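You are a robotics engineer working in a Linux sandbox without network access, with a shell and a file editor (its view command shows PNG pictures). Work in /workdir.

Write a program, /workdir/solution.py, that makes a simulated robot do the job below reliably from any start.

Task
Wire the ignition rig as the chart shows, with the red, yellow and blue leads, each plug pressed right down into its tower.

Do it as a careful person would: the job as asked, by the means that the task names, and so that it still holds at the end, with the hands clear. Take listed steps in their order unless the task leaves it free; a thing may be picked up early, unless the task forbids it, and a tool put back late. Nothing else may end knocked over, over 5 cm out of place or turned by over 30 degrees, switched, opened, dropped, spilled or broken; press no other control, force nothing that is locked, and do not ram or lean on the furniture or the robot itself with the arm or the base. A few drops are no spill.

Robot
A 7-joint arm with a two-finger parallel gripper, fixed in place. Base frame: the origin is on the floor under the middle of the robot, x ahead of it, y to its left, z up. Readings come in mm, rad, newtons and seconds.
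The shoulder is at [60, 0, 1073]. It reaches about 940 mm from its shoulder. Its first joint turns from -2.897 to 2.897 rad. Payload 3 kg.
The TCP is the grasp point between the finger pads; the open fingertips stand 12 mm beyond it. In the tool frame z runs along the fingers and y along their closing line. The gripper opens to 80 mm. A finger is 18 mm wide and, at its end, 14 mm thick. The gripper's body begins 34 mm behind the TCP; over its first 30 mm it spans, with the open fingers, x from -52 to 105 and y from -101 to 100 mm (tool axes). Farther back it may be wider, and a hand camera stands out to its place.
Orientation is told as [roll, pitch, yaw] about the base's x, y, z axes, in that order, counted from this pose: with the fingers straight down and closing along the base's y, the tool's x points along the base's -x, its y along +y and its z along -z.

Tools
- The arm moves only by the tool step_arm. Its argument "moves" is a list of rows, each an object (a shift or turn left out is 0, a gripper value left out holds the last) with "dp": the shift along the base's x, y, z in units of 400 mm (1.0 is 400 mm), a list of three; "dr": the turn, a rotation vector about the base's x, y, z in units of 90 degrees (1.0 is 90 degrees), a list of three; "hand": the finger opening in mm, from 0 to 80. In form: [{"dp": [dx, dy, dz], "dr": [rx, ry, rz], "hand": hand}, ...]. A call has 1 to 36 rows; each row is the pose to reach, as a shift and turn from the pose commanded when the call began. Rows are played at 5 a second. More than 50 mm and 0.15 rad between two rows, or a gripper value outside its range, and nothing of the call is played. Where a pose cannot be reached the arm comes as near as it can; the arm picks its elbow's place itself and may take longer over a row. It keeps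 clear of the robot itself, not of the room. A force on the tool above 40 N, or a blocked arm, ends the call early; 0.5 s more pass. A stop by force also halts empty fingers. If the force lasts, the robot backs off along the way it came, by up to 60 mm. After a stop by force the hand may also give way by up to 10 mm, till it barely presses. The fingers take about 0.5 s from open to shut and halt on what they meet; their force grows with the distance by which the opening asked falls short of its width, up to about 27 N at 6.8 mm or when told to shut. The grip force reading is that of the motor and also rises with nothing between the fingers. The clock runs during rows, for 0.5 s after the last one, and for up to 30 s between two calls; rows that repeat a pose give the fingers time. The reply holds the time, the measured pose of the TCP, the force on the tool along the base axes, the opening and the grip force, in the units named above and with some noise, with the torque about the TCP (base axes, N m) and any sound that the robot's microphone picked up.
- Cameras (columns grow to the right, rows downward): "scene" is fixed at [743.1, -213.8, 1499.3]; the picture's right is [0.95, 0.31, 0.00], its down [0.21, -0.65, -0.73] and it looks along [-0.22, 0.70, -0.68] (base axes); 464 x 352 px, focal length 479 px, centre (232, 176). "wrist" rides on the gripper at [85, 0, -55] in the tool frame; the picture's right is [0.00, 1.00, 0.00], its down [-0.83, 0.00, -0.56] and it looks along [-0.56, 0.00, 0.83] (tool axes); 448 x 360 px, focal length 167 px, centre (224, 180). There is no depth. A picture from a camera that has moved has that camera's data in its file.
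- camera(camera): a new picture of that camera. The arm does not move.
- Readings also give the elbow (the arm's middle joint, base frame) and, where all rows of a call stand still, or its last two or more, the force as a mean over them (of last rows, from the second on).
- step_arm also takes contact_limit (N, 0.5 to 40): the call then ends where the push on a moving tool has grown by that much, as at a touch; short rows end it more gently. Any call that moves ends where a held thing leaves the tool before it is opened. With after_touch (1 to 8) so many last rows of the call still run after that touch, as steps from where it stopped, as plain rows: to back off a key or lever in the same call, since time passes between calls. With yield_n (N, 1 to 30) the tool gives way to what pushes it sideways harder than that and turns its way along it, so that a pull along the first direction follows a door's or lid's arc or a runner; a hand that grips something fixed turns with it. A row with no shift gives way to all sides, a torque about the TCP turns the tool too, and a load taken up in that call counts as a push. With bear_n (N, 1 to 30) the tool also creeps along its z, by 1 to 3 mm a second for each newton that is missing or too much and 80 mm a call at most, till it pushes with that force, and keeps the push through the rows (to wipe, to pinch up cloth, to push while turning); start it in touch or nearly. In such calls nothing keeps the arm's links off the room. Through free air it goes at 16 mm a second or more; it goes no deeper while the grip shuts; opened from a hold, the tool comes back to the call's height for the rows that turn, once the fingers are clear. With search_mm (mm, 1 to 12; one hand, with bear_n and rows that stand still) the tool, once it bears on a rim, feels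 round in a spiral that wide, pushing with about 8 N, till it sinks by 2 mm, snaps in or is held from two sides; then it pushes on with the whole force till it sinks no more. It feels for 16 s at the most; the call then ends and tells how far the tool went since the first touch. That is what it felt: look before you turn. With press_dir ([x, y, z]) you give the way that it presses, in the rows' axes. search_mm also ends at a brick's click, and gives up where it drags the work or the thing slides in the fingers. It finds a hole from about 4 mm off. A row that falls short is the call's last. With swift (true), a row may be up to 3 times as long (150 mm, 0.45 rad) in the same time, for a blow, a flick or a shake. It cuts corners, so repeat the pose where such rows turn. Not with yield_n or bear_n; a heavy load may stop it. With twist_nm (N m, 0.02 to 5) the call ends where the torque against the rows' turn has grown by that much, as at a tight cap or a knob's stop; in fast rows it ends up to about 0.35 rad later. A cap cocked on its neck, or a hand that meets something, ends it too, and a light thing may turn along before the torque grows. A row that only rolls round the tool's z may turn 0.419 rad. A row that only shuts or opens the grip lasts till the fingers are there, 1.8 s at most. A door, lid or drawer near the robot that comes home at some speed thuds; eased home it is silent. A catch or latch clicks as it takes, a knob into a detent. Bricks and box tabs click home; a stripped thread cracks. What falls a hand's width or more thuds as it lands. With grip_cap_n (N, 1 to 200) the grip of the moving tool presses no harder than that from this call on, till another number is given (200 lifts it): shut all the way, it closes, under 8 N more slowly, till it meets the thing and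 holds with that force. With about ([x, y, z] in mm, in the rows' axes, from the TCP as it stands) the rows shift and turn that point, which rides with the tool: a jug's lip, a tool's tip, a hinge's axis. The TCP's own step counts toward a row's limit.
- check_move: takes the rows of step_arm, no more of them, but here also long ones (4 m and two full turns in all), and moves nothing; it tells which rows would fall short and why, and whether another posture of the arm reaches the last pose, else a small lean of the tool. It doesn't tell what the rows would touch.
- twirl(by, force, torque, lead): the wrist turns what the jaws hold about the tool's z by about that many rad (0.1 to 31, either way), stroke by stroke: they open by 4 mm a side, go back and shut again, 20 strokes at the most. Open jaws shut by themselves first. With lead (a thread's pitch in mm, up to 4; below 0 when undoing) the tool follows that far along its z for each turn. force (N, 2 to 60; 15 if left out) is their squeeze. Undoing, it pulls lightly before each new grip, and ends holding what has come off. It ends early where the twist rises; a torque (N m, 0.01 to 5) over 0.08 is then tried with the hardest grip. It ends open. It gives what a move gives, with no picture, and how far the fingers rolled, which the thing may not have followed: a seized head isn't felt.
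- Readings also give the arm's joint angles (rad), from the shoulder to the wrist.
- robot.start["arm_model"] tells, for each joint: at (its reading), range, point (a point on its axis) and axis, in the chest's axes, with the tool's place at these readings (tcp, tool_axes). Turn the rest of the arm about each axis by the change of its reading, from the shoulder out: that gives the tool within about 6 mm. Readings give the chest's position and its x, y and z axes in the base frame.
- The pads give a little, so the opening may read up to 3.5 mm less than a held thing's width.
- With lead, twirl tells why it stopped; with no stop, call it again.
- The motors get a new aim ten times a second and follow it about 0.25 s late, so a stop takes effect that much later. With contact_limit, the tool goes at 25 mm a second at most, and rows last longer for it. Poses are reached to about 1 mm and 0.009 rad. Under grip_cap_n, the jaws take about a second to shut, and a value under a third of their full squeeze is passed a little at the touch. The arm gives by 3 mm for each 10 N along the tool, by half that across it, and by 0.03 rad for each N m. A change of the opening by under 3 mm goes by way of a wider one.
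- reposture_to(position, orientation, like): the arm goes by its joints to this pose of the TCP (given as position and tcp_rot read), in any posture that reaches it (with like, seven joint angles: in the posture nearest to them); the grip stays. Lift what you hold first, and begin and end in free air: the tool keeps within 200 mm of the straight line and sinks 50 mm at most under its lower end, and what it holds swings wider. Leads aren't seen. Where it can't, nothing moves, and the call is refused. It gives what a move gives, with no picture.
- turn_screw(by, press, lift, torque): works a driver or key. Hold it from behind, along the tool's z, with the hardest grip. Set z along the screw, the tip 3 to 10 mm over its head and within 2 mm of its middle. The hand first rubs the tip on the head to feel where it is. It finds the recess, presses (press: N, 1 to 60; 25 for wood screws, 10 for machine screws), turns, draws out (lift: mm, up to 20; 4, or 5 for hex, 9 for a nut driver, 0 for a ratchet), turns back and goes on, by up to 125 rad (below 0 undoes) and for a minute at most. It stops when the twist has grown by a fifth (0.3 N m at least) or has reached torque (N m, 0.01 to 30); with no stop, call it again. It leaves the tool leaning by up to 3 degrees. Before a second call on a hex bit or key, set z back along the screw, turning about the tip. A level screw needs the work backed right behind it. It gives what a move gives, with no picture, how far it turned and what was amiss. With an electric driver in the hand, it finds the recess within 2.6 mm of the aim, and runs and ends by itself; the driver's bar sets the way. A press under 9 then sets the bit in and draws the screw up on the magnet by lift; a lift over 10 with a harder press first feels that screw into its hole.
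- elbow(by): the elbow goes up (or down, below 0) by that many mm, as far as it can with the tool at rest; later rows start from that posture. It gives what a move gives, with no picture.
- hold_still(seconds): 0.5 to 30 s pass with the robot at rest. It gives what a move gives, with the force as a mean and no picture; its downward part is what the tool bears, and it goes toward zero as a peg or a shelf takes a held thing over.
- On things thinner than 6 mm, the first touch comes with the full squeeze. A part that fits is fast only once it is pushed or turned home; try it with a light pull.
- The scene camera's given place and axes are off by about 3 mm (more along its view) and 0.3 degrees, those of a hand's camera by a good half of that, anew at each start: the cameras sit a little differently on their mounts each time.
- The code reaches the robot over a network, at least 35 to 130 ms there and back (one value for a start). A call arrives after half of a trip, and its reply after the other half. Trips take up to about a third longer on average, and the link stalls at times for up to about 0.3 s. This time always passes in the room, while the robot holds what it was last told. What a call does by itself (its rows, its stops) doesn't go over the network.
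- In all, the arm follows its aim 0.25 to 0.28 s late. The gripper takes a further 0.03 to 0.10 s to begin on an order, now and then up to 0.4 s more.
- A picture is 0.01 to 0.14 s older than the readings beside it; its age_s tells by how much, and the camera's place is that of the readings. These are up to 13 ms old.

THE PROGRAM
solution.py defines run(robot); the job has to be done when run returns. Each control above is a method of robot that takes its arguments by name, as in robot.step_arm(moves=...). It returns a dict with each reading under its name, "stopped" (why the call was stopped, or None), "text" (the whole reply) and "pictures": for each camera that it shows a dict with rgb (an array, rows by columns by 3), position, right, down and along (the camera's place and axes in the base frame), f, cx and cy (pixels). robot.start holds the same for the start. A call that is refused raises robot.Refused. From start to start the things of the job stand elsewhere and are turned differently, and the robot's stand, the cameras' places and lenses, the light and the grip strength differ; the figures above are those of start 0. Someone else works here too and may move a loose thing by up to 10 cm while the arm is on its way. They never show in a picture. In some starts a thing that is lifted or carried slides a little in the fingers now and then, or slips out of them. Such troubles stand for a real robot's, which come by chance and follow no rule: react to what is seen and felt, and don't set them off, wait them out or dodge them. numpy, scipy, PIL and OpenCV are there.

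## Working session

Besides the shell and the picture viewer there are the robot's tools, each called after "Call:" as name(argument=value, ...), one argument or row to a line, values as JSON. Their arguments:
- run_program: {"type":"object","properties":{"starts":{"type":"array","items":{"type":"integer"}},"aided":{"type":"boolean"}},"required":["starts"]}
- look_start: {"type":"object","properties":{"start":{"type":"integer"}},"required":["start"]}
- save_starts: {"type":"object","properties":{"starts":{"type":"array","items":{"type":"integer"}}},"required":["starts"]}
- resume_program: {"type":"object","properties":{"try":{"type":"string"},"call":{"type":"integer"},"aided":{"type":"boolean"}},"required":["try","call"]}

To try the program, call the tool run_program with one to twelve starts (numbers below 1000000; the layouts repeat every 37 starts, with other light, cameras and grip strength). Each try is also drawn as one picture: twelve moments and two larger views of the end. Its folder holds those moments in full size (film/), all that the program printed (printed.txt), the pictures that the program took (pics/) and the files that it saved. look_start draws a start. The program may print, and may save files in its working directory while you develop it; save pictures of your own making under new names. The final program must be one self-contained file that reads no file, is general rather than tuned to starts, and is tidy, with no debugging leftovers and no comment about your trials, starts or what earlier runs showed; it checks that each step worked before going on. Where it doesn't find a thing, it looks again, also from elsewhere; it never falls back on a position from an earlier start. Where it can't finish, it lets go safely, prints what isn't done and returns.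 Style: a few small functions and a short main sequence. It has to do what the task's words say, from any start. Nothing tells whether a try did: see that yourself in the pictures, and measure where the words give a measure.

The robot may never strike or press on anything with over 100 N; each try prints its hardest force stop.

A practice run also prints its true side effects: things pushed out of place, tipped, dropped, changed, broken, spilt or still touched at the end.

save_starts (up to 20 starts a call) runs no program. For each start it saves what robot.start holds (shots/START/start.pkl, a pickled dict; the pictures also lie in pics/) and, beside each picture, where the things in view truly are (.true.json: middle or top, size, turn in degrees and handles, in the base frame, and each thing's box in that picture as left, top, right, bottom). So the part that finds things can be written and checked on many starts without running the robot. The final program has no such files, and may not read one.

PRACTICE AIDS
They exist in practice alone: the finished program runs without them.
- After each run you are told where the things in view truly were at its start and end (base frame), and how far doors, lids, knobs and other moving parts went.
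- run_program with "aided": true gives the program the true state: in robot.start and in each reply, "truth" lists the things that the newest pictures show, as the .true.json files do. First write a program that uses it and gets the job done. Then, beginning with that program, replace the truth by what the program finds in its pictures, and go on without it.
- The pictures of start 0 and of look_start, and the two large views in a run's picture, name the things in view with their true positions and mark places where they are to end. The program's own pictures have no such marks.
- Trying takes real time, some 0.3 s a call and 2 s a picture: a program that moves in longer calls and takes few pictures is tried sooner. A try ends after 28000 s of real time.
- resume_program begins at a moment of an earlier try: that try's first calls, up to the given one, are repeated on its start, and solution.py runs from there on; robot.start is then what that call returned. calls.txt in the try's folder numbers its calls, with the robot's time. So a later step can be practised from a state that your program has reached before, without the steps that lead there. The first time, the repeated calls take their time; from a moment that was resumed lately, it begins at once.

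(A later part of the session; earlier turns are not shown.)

View /workdir/v/a.png

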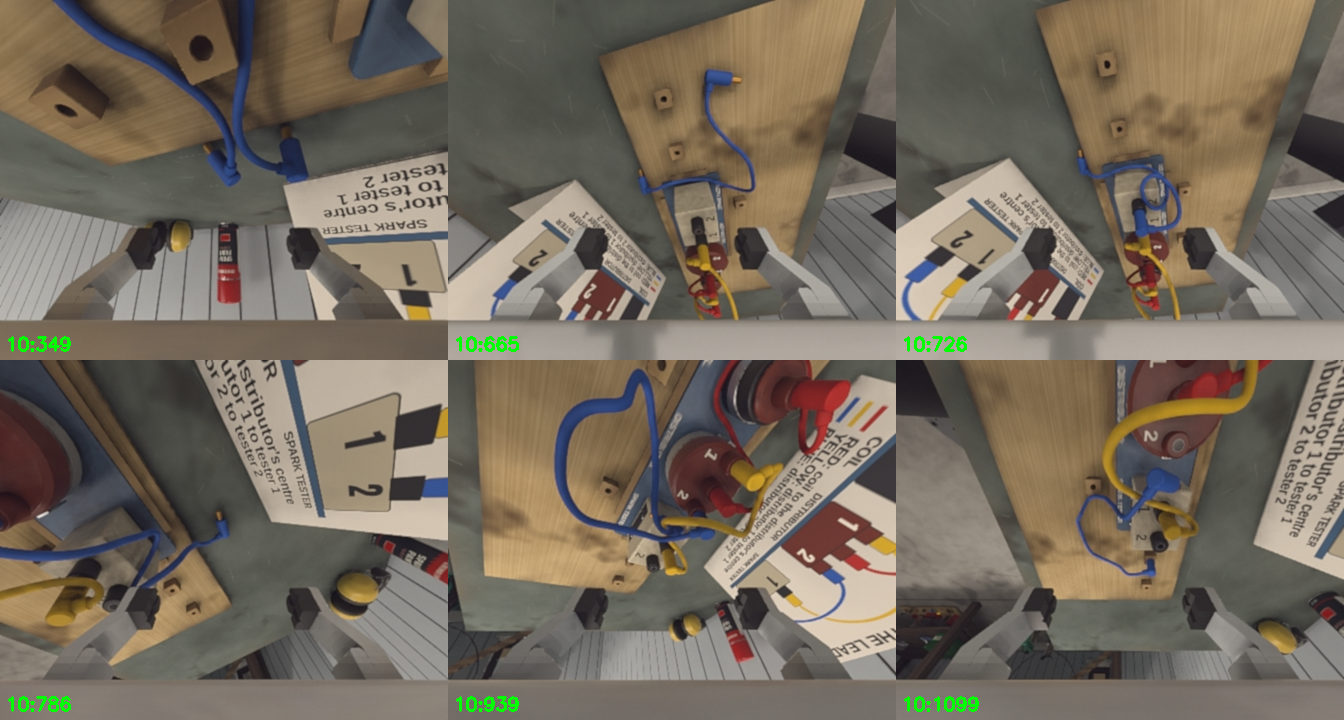

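```bash
cd /workdir; ls; ls src; cat build.sh; wc -l src/*.py; cat src/a_head.py src/b_rig.py
```

```text
ba.py
base.py
build.sh
cases.pkl
dbg.py
f_new.pkl
f_old.pkl
geo.py
holds.pkl
lg.sh
lib.py
mont.py
pics
pv.py
rigs.pkl
rigs9.pkl
runs
shots
show.py
sm.sh
solution.py
src
src_old1
src_old2
start0
sumclose.py
t_cases.py
t_clear.py
t_close.py
t_col.py
t_col2.py
t_data.py
t_f2.py
t_fail.py
t_find.py
t_hand.py
t_hand2.py
t_hold.py
t_jobs.py
t_land.py
t_mc.py
t_none.py
t_plan.py
t_plug.py
t_rig.py
t_rig2.py
t_rig3.py
t_rig4.py
t_rig5.py
t_sat.py
t_stats.py
t_stats2.py
t_why.py
v
a_head.py
b_rig.py
c_plug.py
d_arm.py
e_world.py
f_plan.py
g_act.py
h_main.py
x_collect.py
x_debug.py
y_exp1.py
#!/bin/bash
cd /workdir
if [ "$1" = final ]; then cat src/[a-h]_*.py | grep -v '#DBG' > solution.py; else cat src/[a-h]_*.py src/x_debug.py > solution.py; fi
python3 -c "import ast;ast.parse(open('solution.py').read())" && wc -l solution.py
  143 src/a_head.py
   91 src/b_rig.py
  250 src/c_plug.py
  132 src/d_arm.py
  190 src/e_world.py
  244 src/f_plan.py
  210 src/g_act.py
  135 src/h_main.py
   21 src/x_collect.py
   63 src/x_debug.py
   24 src/y_exp1.py
 1503 total
"""Wires the ignition rig: finds each plug with the hand camera and presses it into its tower.

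Lengths are in mm and angles in degrees. A pose is a 4 x 4 matrix. The rig's frame has x along the
row of towers (coil to tester), y towards the chart and z = 0 at the towers' tops. A plug's frame
has its origin where the pin leaves the boot, z up the boot and x along the cable's outlet.
"""
import copy
from collections import deque, namedtuple
from contextlib import suppress
from itertools import islice

import cv2
import numpy as np
from scipy import ndimage
from scipy.optimize import least_squares, minimize
from scipy.sparse.csgraph import dijkstra
from scipy.spatial.distance import cdist
from scipy.spatial.transform import Rotation

TOWERS = {'coil': -112, 'distributor 1': -47, 'distributor centre': -16, 'distributor 2': 15,
          'tester 1': 82, 'tester 2': 122}
BOARD, BENCH = -100, -114
USUAL_TOWER_HEIGHT = 855
CHART_SLOPE = 63
BLOCKS = {f'block {x}': (x, y, -82) for x, y in ((-290, 10), (-214, 10), (-75, -90), (75, -90), (214, 10), (290, 10))}
HOLDERS = {name: np.array(top, float) for name, top in [*BLOCKS.items(), *((t, (x, 0, 0)) for t, x in TOWERS.items())]}

# Solids of the rig and its board: (x, y, half length, half width, corner radius, top).
BOARD_SOLID = (0, -75, 360, 155, 0, BOARD)
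SOLIDS = np.array(
    [(x, 0, 10, 10, 10, 0) for x in TOWERS.values()]
    + [(-112, 0, 26, 26, 26, -23), (-16, 0, 43, 43, 43, -20), (103, 0, 41, 32, 0, -20),
       (0, 0, 155, 55, 0, -94), (0, 0, 120, 67, 0, -90), (0, 0, 167, 32, 0, -90), BOARD_SOLID]
    + [(x, y, 11, 11, 0, top) for x, y, top in BLOCKS.values()],
    float)

SHOULDER = np.array([60., 0, 1073])
DOWN = np.diag([-1., 1, -1])


# ---------------------------------------------------------------- geometry

def turn(axis, degrees):
    """Rotation matrices about 'x', 'y' or 'z'."""
    return Rotation.from_rotvec(np.multiply.outer(np.radians(degrees), np.eye(3)['xyz'.index(axis)])).as_matrix()


def pose(place=(0, 0, 0), axes=np.eye(3)):
    place = np.asarray(place, float)
    result = np.zeros(np.broadcast_shapes(place.shape[:-1], axes.shape[:-2]) + (4, 4))
    result[..., :3, :3], result[..., :3, 3], result[..., 3, 3] = axes, place, 1
    return result


def apply(frame, points):
    """Points of a frame (or of each of many frames) in its parent's coordinates."""
    points = np.asarray(points, float)
    shift = frame[..., :3, 3] if points.ndim == 1 else frame[..., None, :3, 3]
    return points @ np.swapaxes(frame[..., :3, :3], -1, -2) + shift


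def grid(*axes):
    return np.stack(np.meshgrid(*axes, indexing='ij'), -1).reshape(-1, len(axes)).astype(float)


def ring(radius, count, z=0):
    a = np.arange(count) * 2 * np.pi / count
    return np.stack([radius * np.cos(a), radius * np.sin(a), np.full(count, float(z))], 1)


def wrap(degrees, middle=0):
    return (degrees - middle + 180) % 360 - 180 + middle


def bearing(vector):
    return np.degrees(np.arctan2(vector[..., 1], vector[..., 0]))


def span(start, end, axes=2):
    """The distance between points, seen from above unless all three axes are asked for."""
    return np.linalg.norm(np.asarray(end)[..., :axes] - np.asarray(start)[..., :axes], axis=-1)


def lift(heights):
    return pose(np.multiply.outer(heights, (0, 0, 1)))


def project(picture, points):
    """Pixel columns, rows and depths of points given in the base frame."""
    axes = np.array([picture['right'], picture['down'], picture['along']])
    local = (points - picture['position']) @ axes.T
    depth = np.maximum(local[..., 2], 1)
    return (picture['cx'] - .5 + picture['f'] * local[..., 0] / depth,
            picture['cy'] - .5 + picture['f'] * local[..., 1] / depth, depth)


def sample(image, column, row, outside=0.):
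    """The image's values between pixels."""
    return ndimage.map_coordinates(image, [row, column], order=1, cval=outside)


# ---------------------------------------------------------------- finding the rig

def log_colours(rgb):
    """Redness, blueness and (weighted down) brightness: light and colour cast only shift them."""
    r, g, b = np.moveaxis(np.log(np.asarray(rgb, np.float32) + 8), -1, 0)
    return np.stack([r - g, b - g, .3 * g])


def rig_frames(guesses):
    return pose(guesses[..., :3], turn('z', guesses[..., 3]))


def rig_likeness(picture, guesses):
    """Correlation of the picture with the colours of the rig's parts, for guesses (x, y, z, yaw)."""
    maroon, cream, steel_blue, wood = (120, 58, 54), (190, 180, 155), (75, 92, 120), (175, 142, 98)
    parts = [(np.vstack([ring(33, 12, -20), ring(15, 6, -20)]) + (-16, 0, 0), maroon),
             (ring(11, 6, -20) + (-112, 0, 0), maroon),
             (grid([70, 86, 103, 120, 136], [-24, 24], [-20]), cream),
             (grid([-145, -75, 45], [-45, 45], [-94]), steel_blue),
             (grid(np.arange(-140, 141, 28), [-44], [-94]), steel_blue),
             (grid(np.arange(-180, 181, 60), [-190, -130, -76], [BOARD]), wood),
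             (grid([-250, -185, 185, 250], [-30, 50], [BOARD]), wood)]
    points = np.vstack([p for p, _ in parts])
    wanted = log_colours(np.vstack([np.tile(c, (len(p), 1)) for p, c in parts]))
    wanted -= wanted.mean(1, keepdims=True)
    column, row, _ = project(picture, apply(rig_frames(guesses), points))
    seen = np.stack([sample(plane, column, row) for plane in log_colours(picture['rgb'])], 1)
    seen -= seen.mean(2, keepdims=True)
    return (seen * wanted).sum((1, 2)) / np.linalg.norm(wanted) / (np.linalg.norm(seen, axis=(1, 2)) + .1)


def rig_roughly(picture):
    """The best guess (x, y, z, yaw) of the rig in one picture and its likeness."""
    places = grid(np.arange(-300, 950, 12), np.arange(-950, 950, 12), [USUAL_TOWER_HEIGHT])
    redness = cv2.GaussianBlur(log_colours(picture['rgb'])[0], (0, 0), 4)
    places = places[np.argsort(-sample(redness, *project(picture, places - (0, 0, 20))[:2], -1))[:250]]
    yaws = np.arange(0, 360, 6)
    guesses = np.array([[*(p + shift), yaw] for yaw, shift in zip(yaws, turn('z', yaws) @ (16, 0, 0)) for p in places])
    best = guesses[rig_likeness(picture, guesses).argmax()]
    guesses = best + grid(np.arange(-14, 15, 2), np.arange(-14, 15, 2), [0], np.arange(-6, 7))
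    likeness = rig_likeness(picture, guesses)
    return guesses[likeness.argmax()], likeness.max()


def shifted(picture, shift):
    """The picture with the hand camera's place corrected by a shift along the tool's axes."""
    return dict(picture, position=picture['position'] + picture['tool'][:3, :3] @ shift)


def socket_contrast(picture, shade, guesses):
    """How well the sockets' bright rims show where guesses (x, y, z, yaw) put them."""
    points = np.array([[ring(r, 12) + (x, 0, 0) for r in (2.6, 5, 7.4)] for x in TOWERS.values()])
    column, row, _ = project(picture, apply(rig_frames(guesses), points.reshape(-1, 3)))
    hole, rim, tower = np.moveaxis(sample(shade, column, row, np.nan).reshape(-1, *points.shape[:3]), 2, 0)
    return np.nan_to_num(np.clip(rim - hole, -.2, .6) + np.clip(rim - tower, -.2, .3)).mean((1, 2))


def best_of(guesses, score):
    return guesses[np.concatenate([score(part) for part in np.array_split(guesses, len(guesses) // 4000 + 1)]).argmax()]


def around(guess, *spans):
    return guess + grid(*[np.linspace(-half, half, count) for half, count in spans])


def rig_closer(pictures, guess):
    """A better (x, y, z, yaw) of the rig from its colours in several pictures."""
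    for spans in (((36, 13), (36, 13), (0, 1), (12, 9)), ((6, 5), (6, 5), (0, 1), (2, 5))):
        guess = best_of(around(guess, *spans), lambda g: sum(rig_likeness(p, g) for p in pictures))
    return guess


def rig_exactly(pictures, guess):
    """The rig's (x, y, z, yaw), the hand camera's shift on its mount and the sockets' contrast."""
    shades = [np.where(hand_mask(p), np.nan, np.log(p['rgb'][..., 1:].mean(-1) + 8)) for p in pictures]

    def contrast(guesses, shift=np.zeros(3)):
        return np.mean([socket_contrast(shifted(p, shift), s, guesses) for p, s in zip(pictures, shades)], 0)

    def fit_from(shift):
        found = np.r_[best_of(around(guess, (14, 15), (14, 15), (9, 7), (4.8, 9)), lambda g: contrast(g, shift)), shift]
        for size in (1.5, .5):
            simplex = np.vstack([found, found + size * np.eye(7)])
            found = minimize(lambda x: .001 * x[4:] @ x[4:] - contrast(x[None, :4], x[4:])[0], found,
                             method='Nelder-Mead', options=dict(initial_simplex=simplex, xatol=.03)).x
        return found[:4], found[4:], contrast(found[None, :4], found[4:])[0]

    return max(map(fit_from, np.vstack([(0, 0, 0), ring(3, 6)])), key=lambda fit: fit[2])


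def chart_frames(rig, guesses):
    """Frames on the middle of the chart's lower edge, y up its face, for guesses (x, y, yaw)."""
    place = np.stack([guesses[..., 0], guesses[..., 1], np.full(guesses.shape[:-1], BENCH)], -1)
    return rig @ pose(place, turn('z', guesses[..., 2]) @ turn('x', CHART_SLOPE))


def find_chart(pictures, rig):
    """The chart's (x, y, yaw) in the rig's frame: its white margin against what surrounds it."""
    def margin(inset):
        return np.vstack([grid(np.linspace(-190, 190, 12), [inset], [0]),
                          grid([inset - 210, 210 - inset], np.linspace(20, 220, 6), [0])])

    def contrast(guesses, inset):
        total = 0
        for picture in pictures:
            white = cv2.dilate(np.log(picture['rgb'].min(-1) + 8.), np.ones((3, 3)))
            white[hand_mask(picture)] = np.nan
            inner, outer = (sample(white, *project(picture, apply(chart_frames(rig, guesses), margin(d)))[:2], np.nan)
                            for d in (inset, -inset))
            total = total + np.nansum(np.clip(inner - outer, -.6, .6), 1)
        return total

    guess = best_of(grid(np.arange(-300, 301, 15), np.arange(60, 300, 12), np.arange(-36, 37, 4)),
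                    lambda g: contrast(g, 16))
    return best_of(guess + grid(np.arange(-18, 19, 3), np.arange(-15, 16, 3), np.arange(-5, 6)),
                   lambda g: contrast(g, 6))


def hand_mask(picture):
    """Pixels of a hand camera's picture that the hand itself covers."""
    mask = np.zeros(picture['rgb'].shape[:2], np.uint8)
    if 'tool' in picture:
        inner = picture['opening'] / 2
        parts = [grid([-18, 18], [-101, 101], [-36, -44])]
        for side in (-1, 1):
            parts += [grid([-10, 10], [inner - .5, inner + 14], [-9, 13]) * (1, side, 1),
                      np.vstack([grid([-10, 10], [inner + 2, inner + 15], [-8]),
                                 grid([-12, 12], [inner + 5, inner + 29], [-36])]) * (1, side, 1)]
        for part in parts:
            corners = np.stack(project(picture, apply(picture['tool'], part))[:2], 1)
            cv2.fillConvexPoly(mask, cv2.convexHull(np.round(corners).astype(np.int32)), 1)
        mask[int(project(picture, apply(picture['tool'], (18, 0, -34)))[1]):] = 1
    return mask > 0
```

```bash
cd /workdir; cat src/c_plug.py src/d_arm.py
```

```text
# ---------------------------------------------------------------- finding the leads

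COLOURS = ('red', 'yellow', 'blue')
BOOT_LENGTH, PIN_LENGTH, OUTLET_HEIGHT = 34, 14, 26
# Cylinders of a plug: (middle, axis, half length, radius).
BOOT = ((0, 0, 17), 2, 17, 8)
OUTLET = ((8.5, 0, OUTLET_HEIGHT), 0, 8.5, 5)
CABLE_END = ((20, 0, OUTLET_HEIGHT), 0, 6, 3)
PIN = ((0, 0, -7), 2, 7, 4)
PLUG_POINTS = np.vstack([ring(8, 12, 0), ring(8, 12, BOOT_LENGTH), ring(2.5, 4, -PIN_LENGTH)])


def outline_gap(points, solid):
    """Horizontal distance from points (rig frame) to a solid's outline, below zero within it."""
    x, y, length, width, corner, _ = solid
    a, b = abs(points[..., 0] - x) - length + corner, abs(points[..., 1] - y) - width + corner
    return np.hypot(np.maximum(a, 0), np.maximum(b, 0)) + np.minimum(np.maximum(a, b), 0) - corner


def solid_gap(points, solid):
    """Distance from points (rig frame) to a solid, below zero within it."""
    side, above = outline_gap(points, solid), points[..., 2] - solid[5]
    return np.hypot(np.maximum(side, 0), np.maximum(above, 0)) + np.minimum(np.maximum(side, above), 0)


def relief():
    """Height of the solids over a 1 mm raster from (-400, -250) to (400, 100) of the rig's frame."""
    cells = grid(np.arange(-400, 401), np.arange(-250, 101))
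    return np.max([np.where(outline_gap(cells, s) < .5, s[5], BENCH) for s in SOLIDS], 0).reshape(801, 351)


RELIEF = relief()


def pixel_rays(picture, column, row):
    x, y = (column + .5 - picture['cx']) / picture['f'], (row + .5 - picture['cy']) / picture['f']
    rays = picture['along'] + x[..., None] * picture['right'] + y[..., None] * picture['down']
    return rays / np.linalg.norm(rays, axis=-1, keepdims=True)


def ground_seen(picture, rig):
    """For each pixel, the height (rig frame) at which its ray meets the rig, the board or the bench.

    Towards the chart it is lower than the bench.
    """
    height, width = picture['rgb'].shape[:2]
    row, column = np.mgrid[.5:height:2, .5:width:2]
    rays, eye = pixel_rays(picture, column, row) @ rig[:3, :3], apply(np.linalg.inv(rig), picture['position'])
    slope = rays[..., :2] / np.minimum(rays[..., 2:], -.01)
    ground = np.where(eye[1] + slope[..., 1] * (BENCH - eye[2]) < 130, BENCH, BENCH - 1).astype(np.float32)
    for z in np.arange(BENCH + 2, min(1, eye[2]), 2):
        cell = np.clip(eye[:2] + slope * (z - eye[2]) + (400.5, 250.5), 0, (800, 350)).astype(int)
        ground[RELIEF[cell[..., 0], cell[..., 1]] >= z] = z
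    return cv2.resize(ground, (width, height), interpolation=cv2.INTER_NEAREST)


def white_balance(pictures, rig):
    """Gains that take out the colour cast, judged by the wood of the board."""
    wood = np.vstack([p['rgb'][(ground_seen(p, rig) == BOARD) & ~hand_mask(p) & (p['rgb'].max(-1) < 250)]
                      for p in pictures]) + 1.
    return np.array([1.18, 1, .71]) / np.median(wood / wood[:, 1:2], 0)


def square(size):
    return np.ones((size, size), np.uint8)


def lead_masks(rgb, gains, plain):
    """For each colour of lead, how much of each pixel it covers; before a plain ground, less colour will do."""
    smooth = cv2.GaussianBlur(rgb.astype(np.float32), (0, 0), .6)
    r, g, b = np.moveaxis(smooth * gains.astype(np.float32), -1, 0)
    yellowness = np.log((g + 3) / (b + 3)) - .8 * np.log((r + 3) / (g + 3))
    around = cv2.blur(cv2.morphologyEx(yellowness, cv2.MORPH_OPEN, square(41)), (15, 15))
    yellow = (yellowness > np.maximum(.43, around + .2)) & (r > .85 * g) & (r < 1.5 * g) & (g > 1.35 * b + 8)
    glare = (smooth[..., 1] > 246) & (smooth[..., 2] < 225) & (cv2.dilate(yellow.astype(np.uint8), square(11)) > 0)
    masks = {}
    for colour, core, level in (('red', r + 6 > np.where(plain, 1.75, 2.2) * (g + 6), r - 1.9 * g),
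                                ('yellow', yellow | glare, np.where(glare, 40, 1.8 * g - .67 * r - 1.65 * b)),
                                ('blue', b + 6 > np.where(plain, 1.4, 1.68) * (r + 6), b - 1.55 * r)):
        core = cv2.morphologyEx(core.astype(np.uint8), cv2.MORPH_OPEN, square(2), anchor=(0, 0))
        core = np.roll(core, (1, 1), (0, 1))
        high = np.maximum(cv2.dilate(level, square(5)), 5)
        low = np.minimum(cv2.erode(level, square(5)), -.3 * high)
        share = np.clip(((level - low) / (high - low) - .5) * 1.5 + .5, 0, 1)
        masks[colour] = np.maximum(share * cv2.dilate(core, square(5)), cv2.erode(core, square(3)))
    return masks


class View:
    """A picture with its leads marked, and with what hides things in it."""

    def __init__(self, picture, rig, gains):
        self.picture, self.rig = picture, rig
        ground = ground_seen(picture, rig)
        plain = (ground >= BENCH) & (cv2.dilate(ground, square(9)) <= BOARD)
        self.cover = lead_masks(picture['rgb'], gains, plain)
        self.ground = cv2.dilate(ground, square(3)) + rig[2, 3]
        self.ground[hand_mask(picture)] = np.inf
        self.inside, self.screened = {}, {}
        for colour, cover in self.cover.items():
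            mask = cv2.resize(cover, None, fx=3, fy=3) > .5
            inward, outward = (cv2.distanceTransform(m.astype(np.uint8), cv2.DIST_L2, 5) for m in (mask, ~mask))
            self.inside[colour] = np.where(mask, inward - .5, .5 - np.minimum(outward, 999))[1::3, 1::3] / 3
            others = np.max([c for name, c in self.cover.items() if name != colour], 0)
            self.screened[colour] = (cv2.dilate(others, square(3)) > .5) & (cover < .5)

    def depth_within(self, points, colours):
        """How far (mm) within each colour's outline the points appear; nan where they are hidden."""
        column, row, depth = project(self.picture, points)
        height, width = self.ground.shape
        i, j = np.clip(row + .5, 0, height - 1).astype(int), np.clip(column + .5, 0, width - 1).astype(int)
        seen = (i > 0) & (j > 0) & (i < height - 1) & (j < width - 1) & (points[..., 2] > self.ground[i, j])
        scale = np.linalg.norm(points - self.picture['position'], axis=-1)
        scale = depth * np.sqrt(depth / scale) / self.picture['f']
        return np.array([np.where(seen & ~self.screened[c][i, j], self.inside[c][i, j] * scale, np.nan)
                         for c in colours], np.float32)


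def carve(views, points, witnesses):
    """By colour, the points within a lead's outline in all views that show them, and how deep within."""
    least = np.full((len(COLOURS), len(points)), np.inf, np.float32)
    count = np.zeros(least.shape, int)
    for view in views:
        within = view.depth_within(points, COLOURS)
        least, count = np.fmin(least, within), count + np.isfinite(within)
        keep = (least > -1).any(0)
        points, least, count = points[keep], least[:, keep], count[:, keep]
    keep = (least > -1) & (count >= witnesses)
    return {colour: (points[k], depth[k]) for colour, k, depth in zip(COLOURS, keep, least)}


def cylinder_cover(eye, rays, cylinder, blur):
    """How far rays from the eye (plug frame) are covered by one of the plug's cylinders."""
    middle, axis, half, radius = cylinder
    offset = np.asarray(middle) - eye
    depth = rays @ offset
    sine = np.sqrt(np.maximum(1 - rays[:, axis] ** 2, 1e-6))
    along = abs(offset[axis] - depth * rays[:, axis]) / sine
    across = np.sqrt(np.maximum(offset @ offset - depth ** 2 - along ** 2, 0))
    cos, sin = ring(1, 24)[:7, :2].T[..., None]
    gap = ((along - half * sine) * cos + across * sin - radius * np.sqrt(1 - (sine * cos) ** 2)).max(0)
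    return .5 - .5 * np.tanh(gap / blur)


class Silhouettes:
    """The pixels around a plug in some views, to be matched by the plug's shape."""

    def __init__(self, views, colour, middle):
        self.parts, self.to_rig = [], np.linalg.inv(views[0].rig)
        for view in views:
            picture = view.picture
            column, row, depth = project(picture, middle)
            size = depth / picture['f']
            stride = 2 if size < .75 else 1
            rows, columns = np.mgrid[0:view.ground.shape[0]:stride, 0:view.ground.shape[1]:stride]
            near = (abs(rows - row) < 60 / size) & (abs(columns - column) < 60 / size)
            rows, columns = rows[near], columns[near]
            rays, offset = pixel_rays(picture, columns, rows), middle - picture['position']
            keep = ((np.linalg.norm(np.cross(rays, offset), axis=1) < 32) & (view.ground[rows, columns] < middle[2])
                    & ~view.screened[colour][rows, columns])
            if keep.sum() > 50:
                seen, weight = view.cover[colour][rows, columns][keep], min(size * stride, 1.5) / 20
                self.parts.append((picture['position'], rays[keep], seen, size, weight))

    def drawn(self, plug):
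        inverse = np.linalg.inv(plug)
        for place, rays, _, size, _ in self.parts:
            eye, rays = apply(inverse, place), rays @ plug[:3, :3]
            cover = np.max([cylinder_cover(eye, rays, c, .9 * size) for c in (BOOT, OUTLET, CABLE_END)], 0)
            yield cover * (1 - cylinder_cover(eye, rays, PIN, .9 * size)) if eye[2] < 0 else cover

    def misfit(self, plug):
        """Colour that the shape leaves over counts less than colour that it lacks: it may be cable."""
        wrong = [weight * (drawn - seen) * np.where(drawn > seen, 1, .7)
                 for drawn, (_, _, seen, _, weight) in zip(self.drawn(plug), self.parts)]
        points = apply(self.to_rig @ plug, PLUG_POINTS)
        sunk = np.minimum(np.minimum(solid_gap(points, BOARD_SOLID), points[:, 2] - BENCH), 0)
        return np.concatenate(wrong + [.5 * sunk])

    def cost(self, plug):
        return (self.misfit(plug) ** 2).sum()

    def overlaps(self, plug):
        """Per view, the share of the shape that shows the plug's colour (nan if little of it is seen)."""
        return np.array([(drawn * seen).sum() / (drawn ** 2).sum() if drawn.sum() * weight ** 2 > .2 else np.nan
                         for drawn, (_, _, seen, _, weight) in zip(self.drawn(plug), self.parts)])

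    def agreement(self, plug):
        overlaps = self.overlaps(plug)
        return np.nanmean(np.minimum(overlaps, 1)) if np.isfinite(overlaps).any() else 0

    def fit(self, plug, stiffness=.002, rounds=15):
        """The plug's pose that matches best near the given one."""
        def moved(x):
            return plug @ pose((0, 0, 17)) @ pose(x[:3], Rotation.from_rotvec(x[3:] / 20).as_matrix()) @ pose((0, 0, -17))

        return moved(least_squares(lambda x: np.r_[self.misfit(moved(x)), stiffness * x], np.zeros(6),
                                   max_nfev=rounds, diff_step=1e-3, x_scale=2, ftol=3e-3).x)


def boot_guesses(views, colour, places):
    """A few distinct poses of a boot, its middle at one of the places, that fit into the colour's outlines."""
    k = np.arange(120) + .5
    axes = turn('z', k * 137.508) @ turn('y', np.degrees(np.arccos(1 - k / 120)))
    boots = (pose(places)[:, None] @ pose(axes=axes) @ pose((0, 0, -17))).reshape(-1, 4, 4)
    points = apply(boots, [(0, 0, z) for z in (6, 13, 21, 28)])
    lack = np.array([np.clip(7.5 - view.depth_within(points, [colour])[0], 0, 7) for view in views])
    guesses = []
    for boot in boots[np.argsort(np.nan_to_num(lack, nan=1.5).sum((0, 2)))[:400]]:
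        if len(guesses) < 3 and all(abs(boot[:3, 2] @ g[:3, 2]) < .87 for g in guesses):
            guesses.append(boot)
    return guesses


def middle_of(plug):
    return apply(plug, (0, 0, BOOT_LENGTH / 2))


def fit_plug(pixels, boots):
    """The best fit near any of the boots, trying either end as the top and the outlet all round."""
    spins = pose(axes=turn('z', np.arange(0, 360, 24)))
    flip = pose((0, 0, BOOT_LENGTH), turn('x', 180))
    for rounds in (6, 15):
        groups = [boot @ end @ spins for boot in boots for end in (np.eye(4), flip)]
        starts = sorted((min(group, key=pixels.cost) for group in groups), key=pixels.cost)[:3]
        boots = [min((pixels.fit(start, rounds=rounds) for start in starts), key=pixels.cost)]
    return boots[0]


def find_plugs(views, colour, points, depths, count):
    """Up to count plugs among the carved points of a lead: its thick places that match a plug's shape."""
    points, depths = points[depths > 3.5], depths[depths > 3.5]
    found = []
    for _ in range(count + 2):
        if len(found) == count or depths.max(initial=0) < 4.5:
            break
        distance = np.linalg.norm(points - points[depths.argmax()], axis=1)
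        near = np.flatnonzero(distance < 20)
        places = points[near[np.argsort(-depths[near])[:30]]]
        pixels = Silhouettes(views, colour, places.mean(0))
        places = (places[:, None] + grid([-1, 1], [-1, 1], [0])).reshape(-1, 3)
        plug = fit_plug(pixels, boot_guesses(views, colour, places))
        note('cand', colour, plug, pixels.overlaps(plug).round(2), depths.max().round(1))  #DBG
        if pixels.agreement(plug) > .85:
            found.append(plug)
        keep = (distance > 12) & (np.linalg.norm(points - middle_of(plug), axis=1) > 22)
        points, depths = points[keep], depths[keep]
    return found


# ---------------------------------------------------------------- the arm

class Trouble(Exception):
    """A step did not work out."""


def split(axes):
    """A tool's orientation as a lean (rotation vector) after a yaw about the vertical."""
    z = axes[..., :, 2]
    across = np.cross((0, 0, -1), z)
    size = np.linalg.norm(across, axis=-1, keepdims=True)
    lean = across / np.maximum(size, 1e-9) * np.arctan2(size, -z[..., 2:])
    return lean, bearing((Rotation.from_rotvec(-lean).as_matrix() @ axes @ DOWN)[..., :, 0])


def wrist_yaw(tool):
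    """The tool's yaw, unwrapped so that it can be interpolated within the last joint's range."""
    return wrap(split(tool[..., :3, :3])[1], bearing(apply(tool, (0, 0, -207)) - SHOULDER) + 45)


def strain(tool):
    """Zero where the arm reaches a pose with ease, above one where it can't."""
    flange = apply(tool, (0, 0, -207)) - SHOULDER
    along = (flange * tool[..., :3, 2]).sum(-1)
    stretch = np.hypot(np.sqrt((flange ** 2).sum(-1) - along ** 2) - 88, along)
    twist = abs(wrist_yaw(tool) - bearing(flange) - 45)
    return np.maximum.reduce([(stretch - 680) / 32, (300 - stretch) / 50, (twist - 130) / 25, 0 * twist])


def between(start, end, step):
    """Poses from start (left out) to end, at most step mm and step / 3 rad per 100 apart."""
    ends = np.array([[*t[:3, 3], *split(t[:3, :3])[0], wrist_yaw(t)] for t in (start, end)])
    change = ends[1] - ends[0]
    angle = np.linalg.norm(change[3:6]) + np.radians(abs(change[6]))
    count = int(max(np.linalg.norm(change[:3]) / step, angle / min(.13, step * .006))) + 1
    rows = np.linspace(*ends, count + 1)[1:]
    return list(pose(rows[:, :3], Rotation.from_rotvec(rows[:, 3:6]).as_matrix() @ turn('z', rows[:, 6]) @ DOWN))


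def at_height(tool, height):
    """The tool's pose raised to at least this height."""
    return lift(max(0, height - tool[2, 3])) @ tool


def within_reach(tool):
    """The tool's pose, drawn in towards the shoulder as far as the arm needs."""
    inward = (SHOULDER - tool[:3, 3]) * (1, 1, 0)
    tools = pose(np.outer(np.linspace(0, .4, 25), inward)) @ tool
    return tools[np.maximum(strain(tools), .1).argmin()]


class Arm:
    """Moves the tool through absolute poses and keeps the newest readings."""

    def __init__(self, robot):
        self.robot, self.reading = robot, robot.start
        self.aim = self.tool
        self.camera_shift = np.zeros(3)
        self.heard = []

    @property
    def tool(self):
        axes = Rotation.from_euler('xyz', self.reading['tcp_rot']).as_matrix() @ DOWN
        return pose(self.reading['position'], axes)

    def is_at(self, goal):
        return span(self.tool[:3, 3], goal[:3, 3], 3) < 4 and abs(self.tool[:3, :3] - goal[:3, :3]).max() < .04

    def has_heard(self, sound):
        """Whether the sound came since this was last asked."""
        heard = any(sound in line for line in self.heard)
        self.heard = [line for line in self.heard if sound not in line]
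        return heard

    def rows(self, poses):
        """The poses as shifts and turns from the aim; the turns run on smoothly past half a circle."""
        rows, last = [], np.zeros(3)
        for tool in poses:
            short = Rotation.from_matrix(tool[:3, :3] @ self.aim[:3, :3].T).as_rotvec() / (np.pi / 2)
            long = short * (1 - 4 / max(np.linalg.norm(short), 1e-9))
            last = min(short, long, key=lambda way: np.linalg.norm(way - last))
            rows.append({'dp': ((tool[:3, 3] - self.aim[:3, 3]) / 400).tolist(), 'dr': last.tolist()})
        return rows

    def route(self, goals, step):
        poses = [self.aim]
        for goal in goals:
            poses += between(poses[-1], goal, step)
        return poses[1:]

    def play(self, poses, hand=None, **options):
        """One call of step_arm; true if it ran to its end."""
        rows = [row if hand is None else dict(row, hand=hand) for row in self.rows(poses)]
        self.reading = self.robot.step_arm(moves=rows, **options)
        self.heard += [line for line in self.reading['text'].splitlines() if line.startswith('heard')]
        astray = np.linalg.norm(self.tool[:3, 3] - poses[-1][:3, 3]) > 5
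        self.aim = self.tool if self.reading['stopped'] or astray else poses[-1]
        return not self.reading['stopped']

    def move(self, *goals, step=30, **options):
        poses = self.route(goals, step)
        return all(self.play(poses[i:i + 36], **options) for i in range(0, len(poses), 36))

    def set_fingers(self, opening):
        self.aim = self.tool
        self.play([self.aim] * 2, hand=opening)
        self.aim = self.tool

    def unwind(self):
        """Brings the arm back into its plain posture, with the tool high in free air."""
        azimuth = np.radians(bearing(self.tool[:3, 3] - SHOULDER))
        joints = [azimuth, .3, 0, 1.8, 0, 1.2, azimuth - np.radians(wrist_yaw(self.tool))]
        with suppress(self.robot.Refused):
            self.reading = self.robot.reposture_to(position=list(self.reading['position']),
                                                   orientation=list(self.reading['tcp_rot']), like=joints)
        self.aim = self.tool

    def reaches(self, *goals):
        """Whether the arm can go through these poses."""
        poses = self.route(goals, 40)
        poses = [poses[i] for i in np.unique(np.linspace(0, len(poses) - 1, 36).round().astype(int))]
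        with suppress(self.robot.Refused):
            answer = self.robot.check_move(moves=self.rows(poses))
            note('check', answer['text'][-200:]) if 'would fall short: row' in answer['text'] else None  #DBG
            return 'would fall short: row' not in answer['text']
        return False

    def picture(self):
        picture = self.robot.camera(camera='wrist')['pictures']['wrist']
        return shifted(dict(picture, tool=self.tool, opening=self.reading['gripper_width']), self.camera_shift)
```

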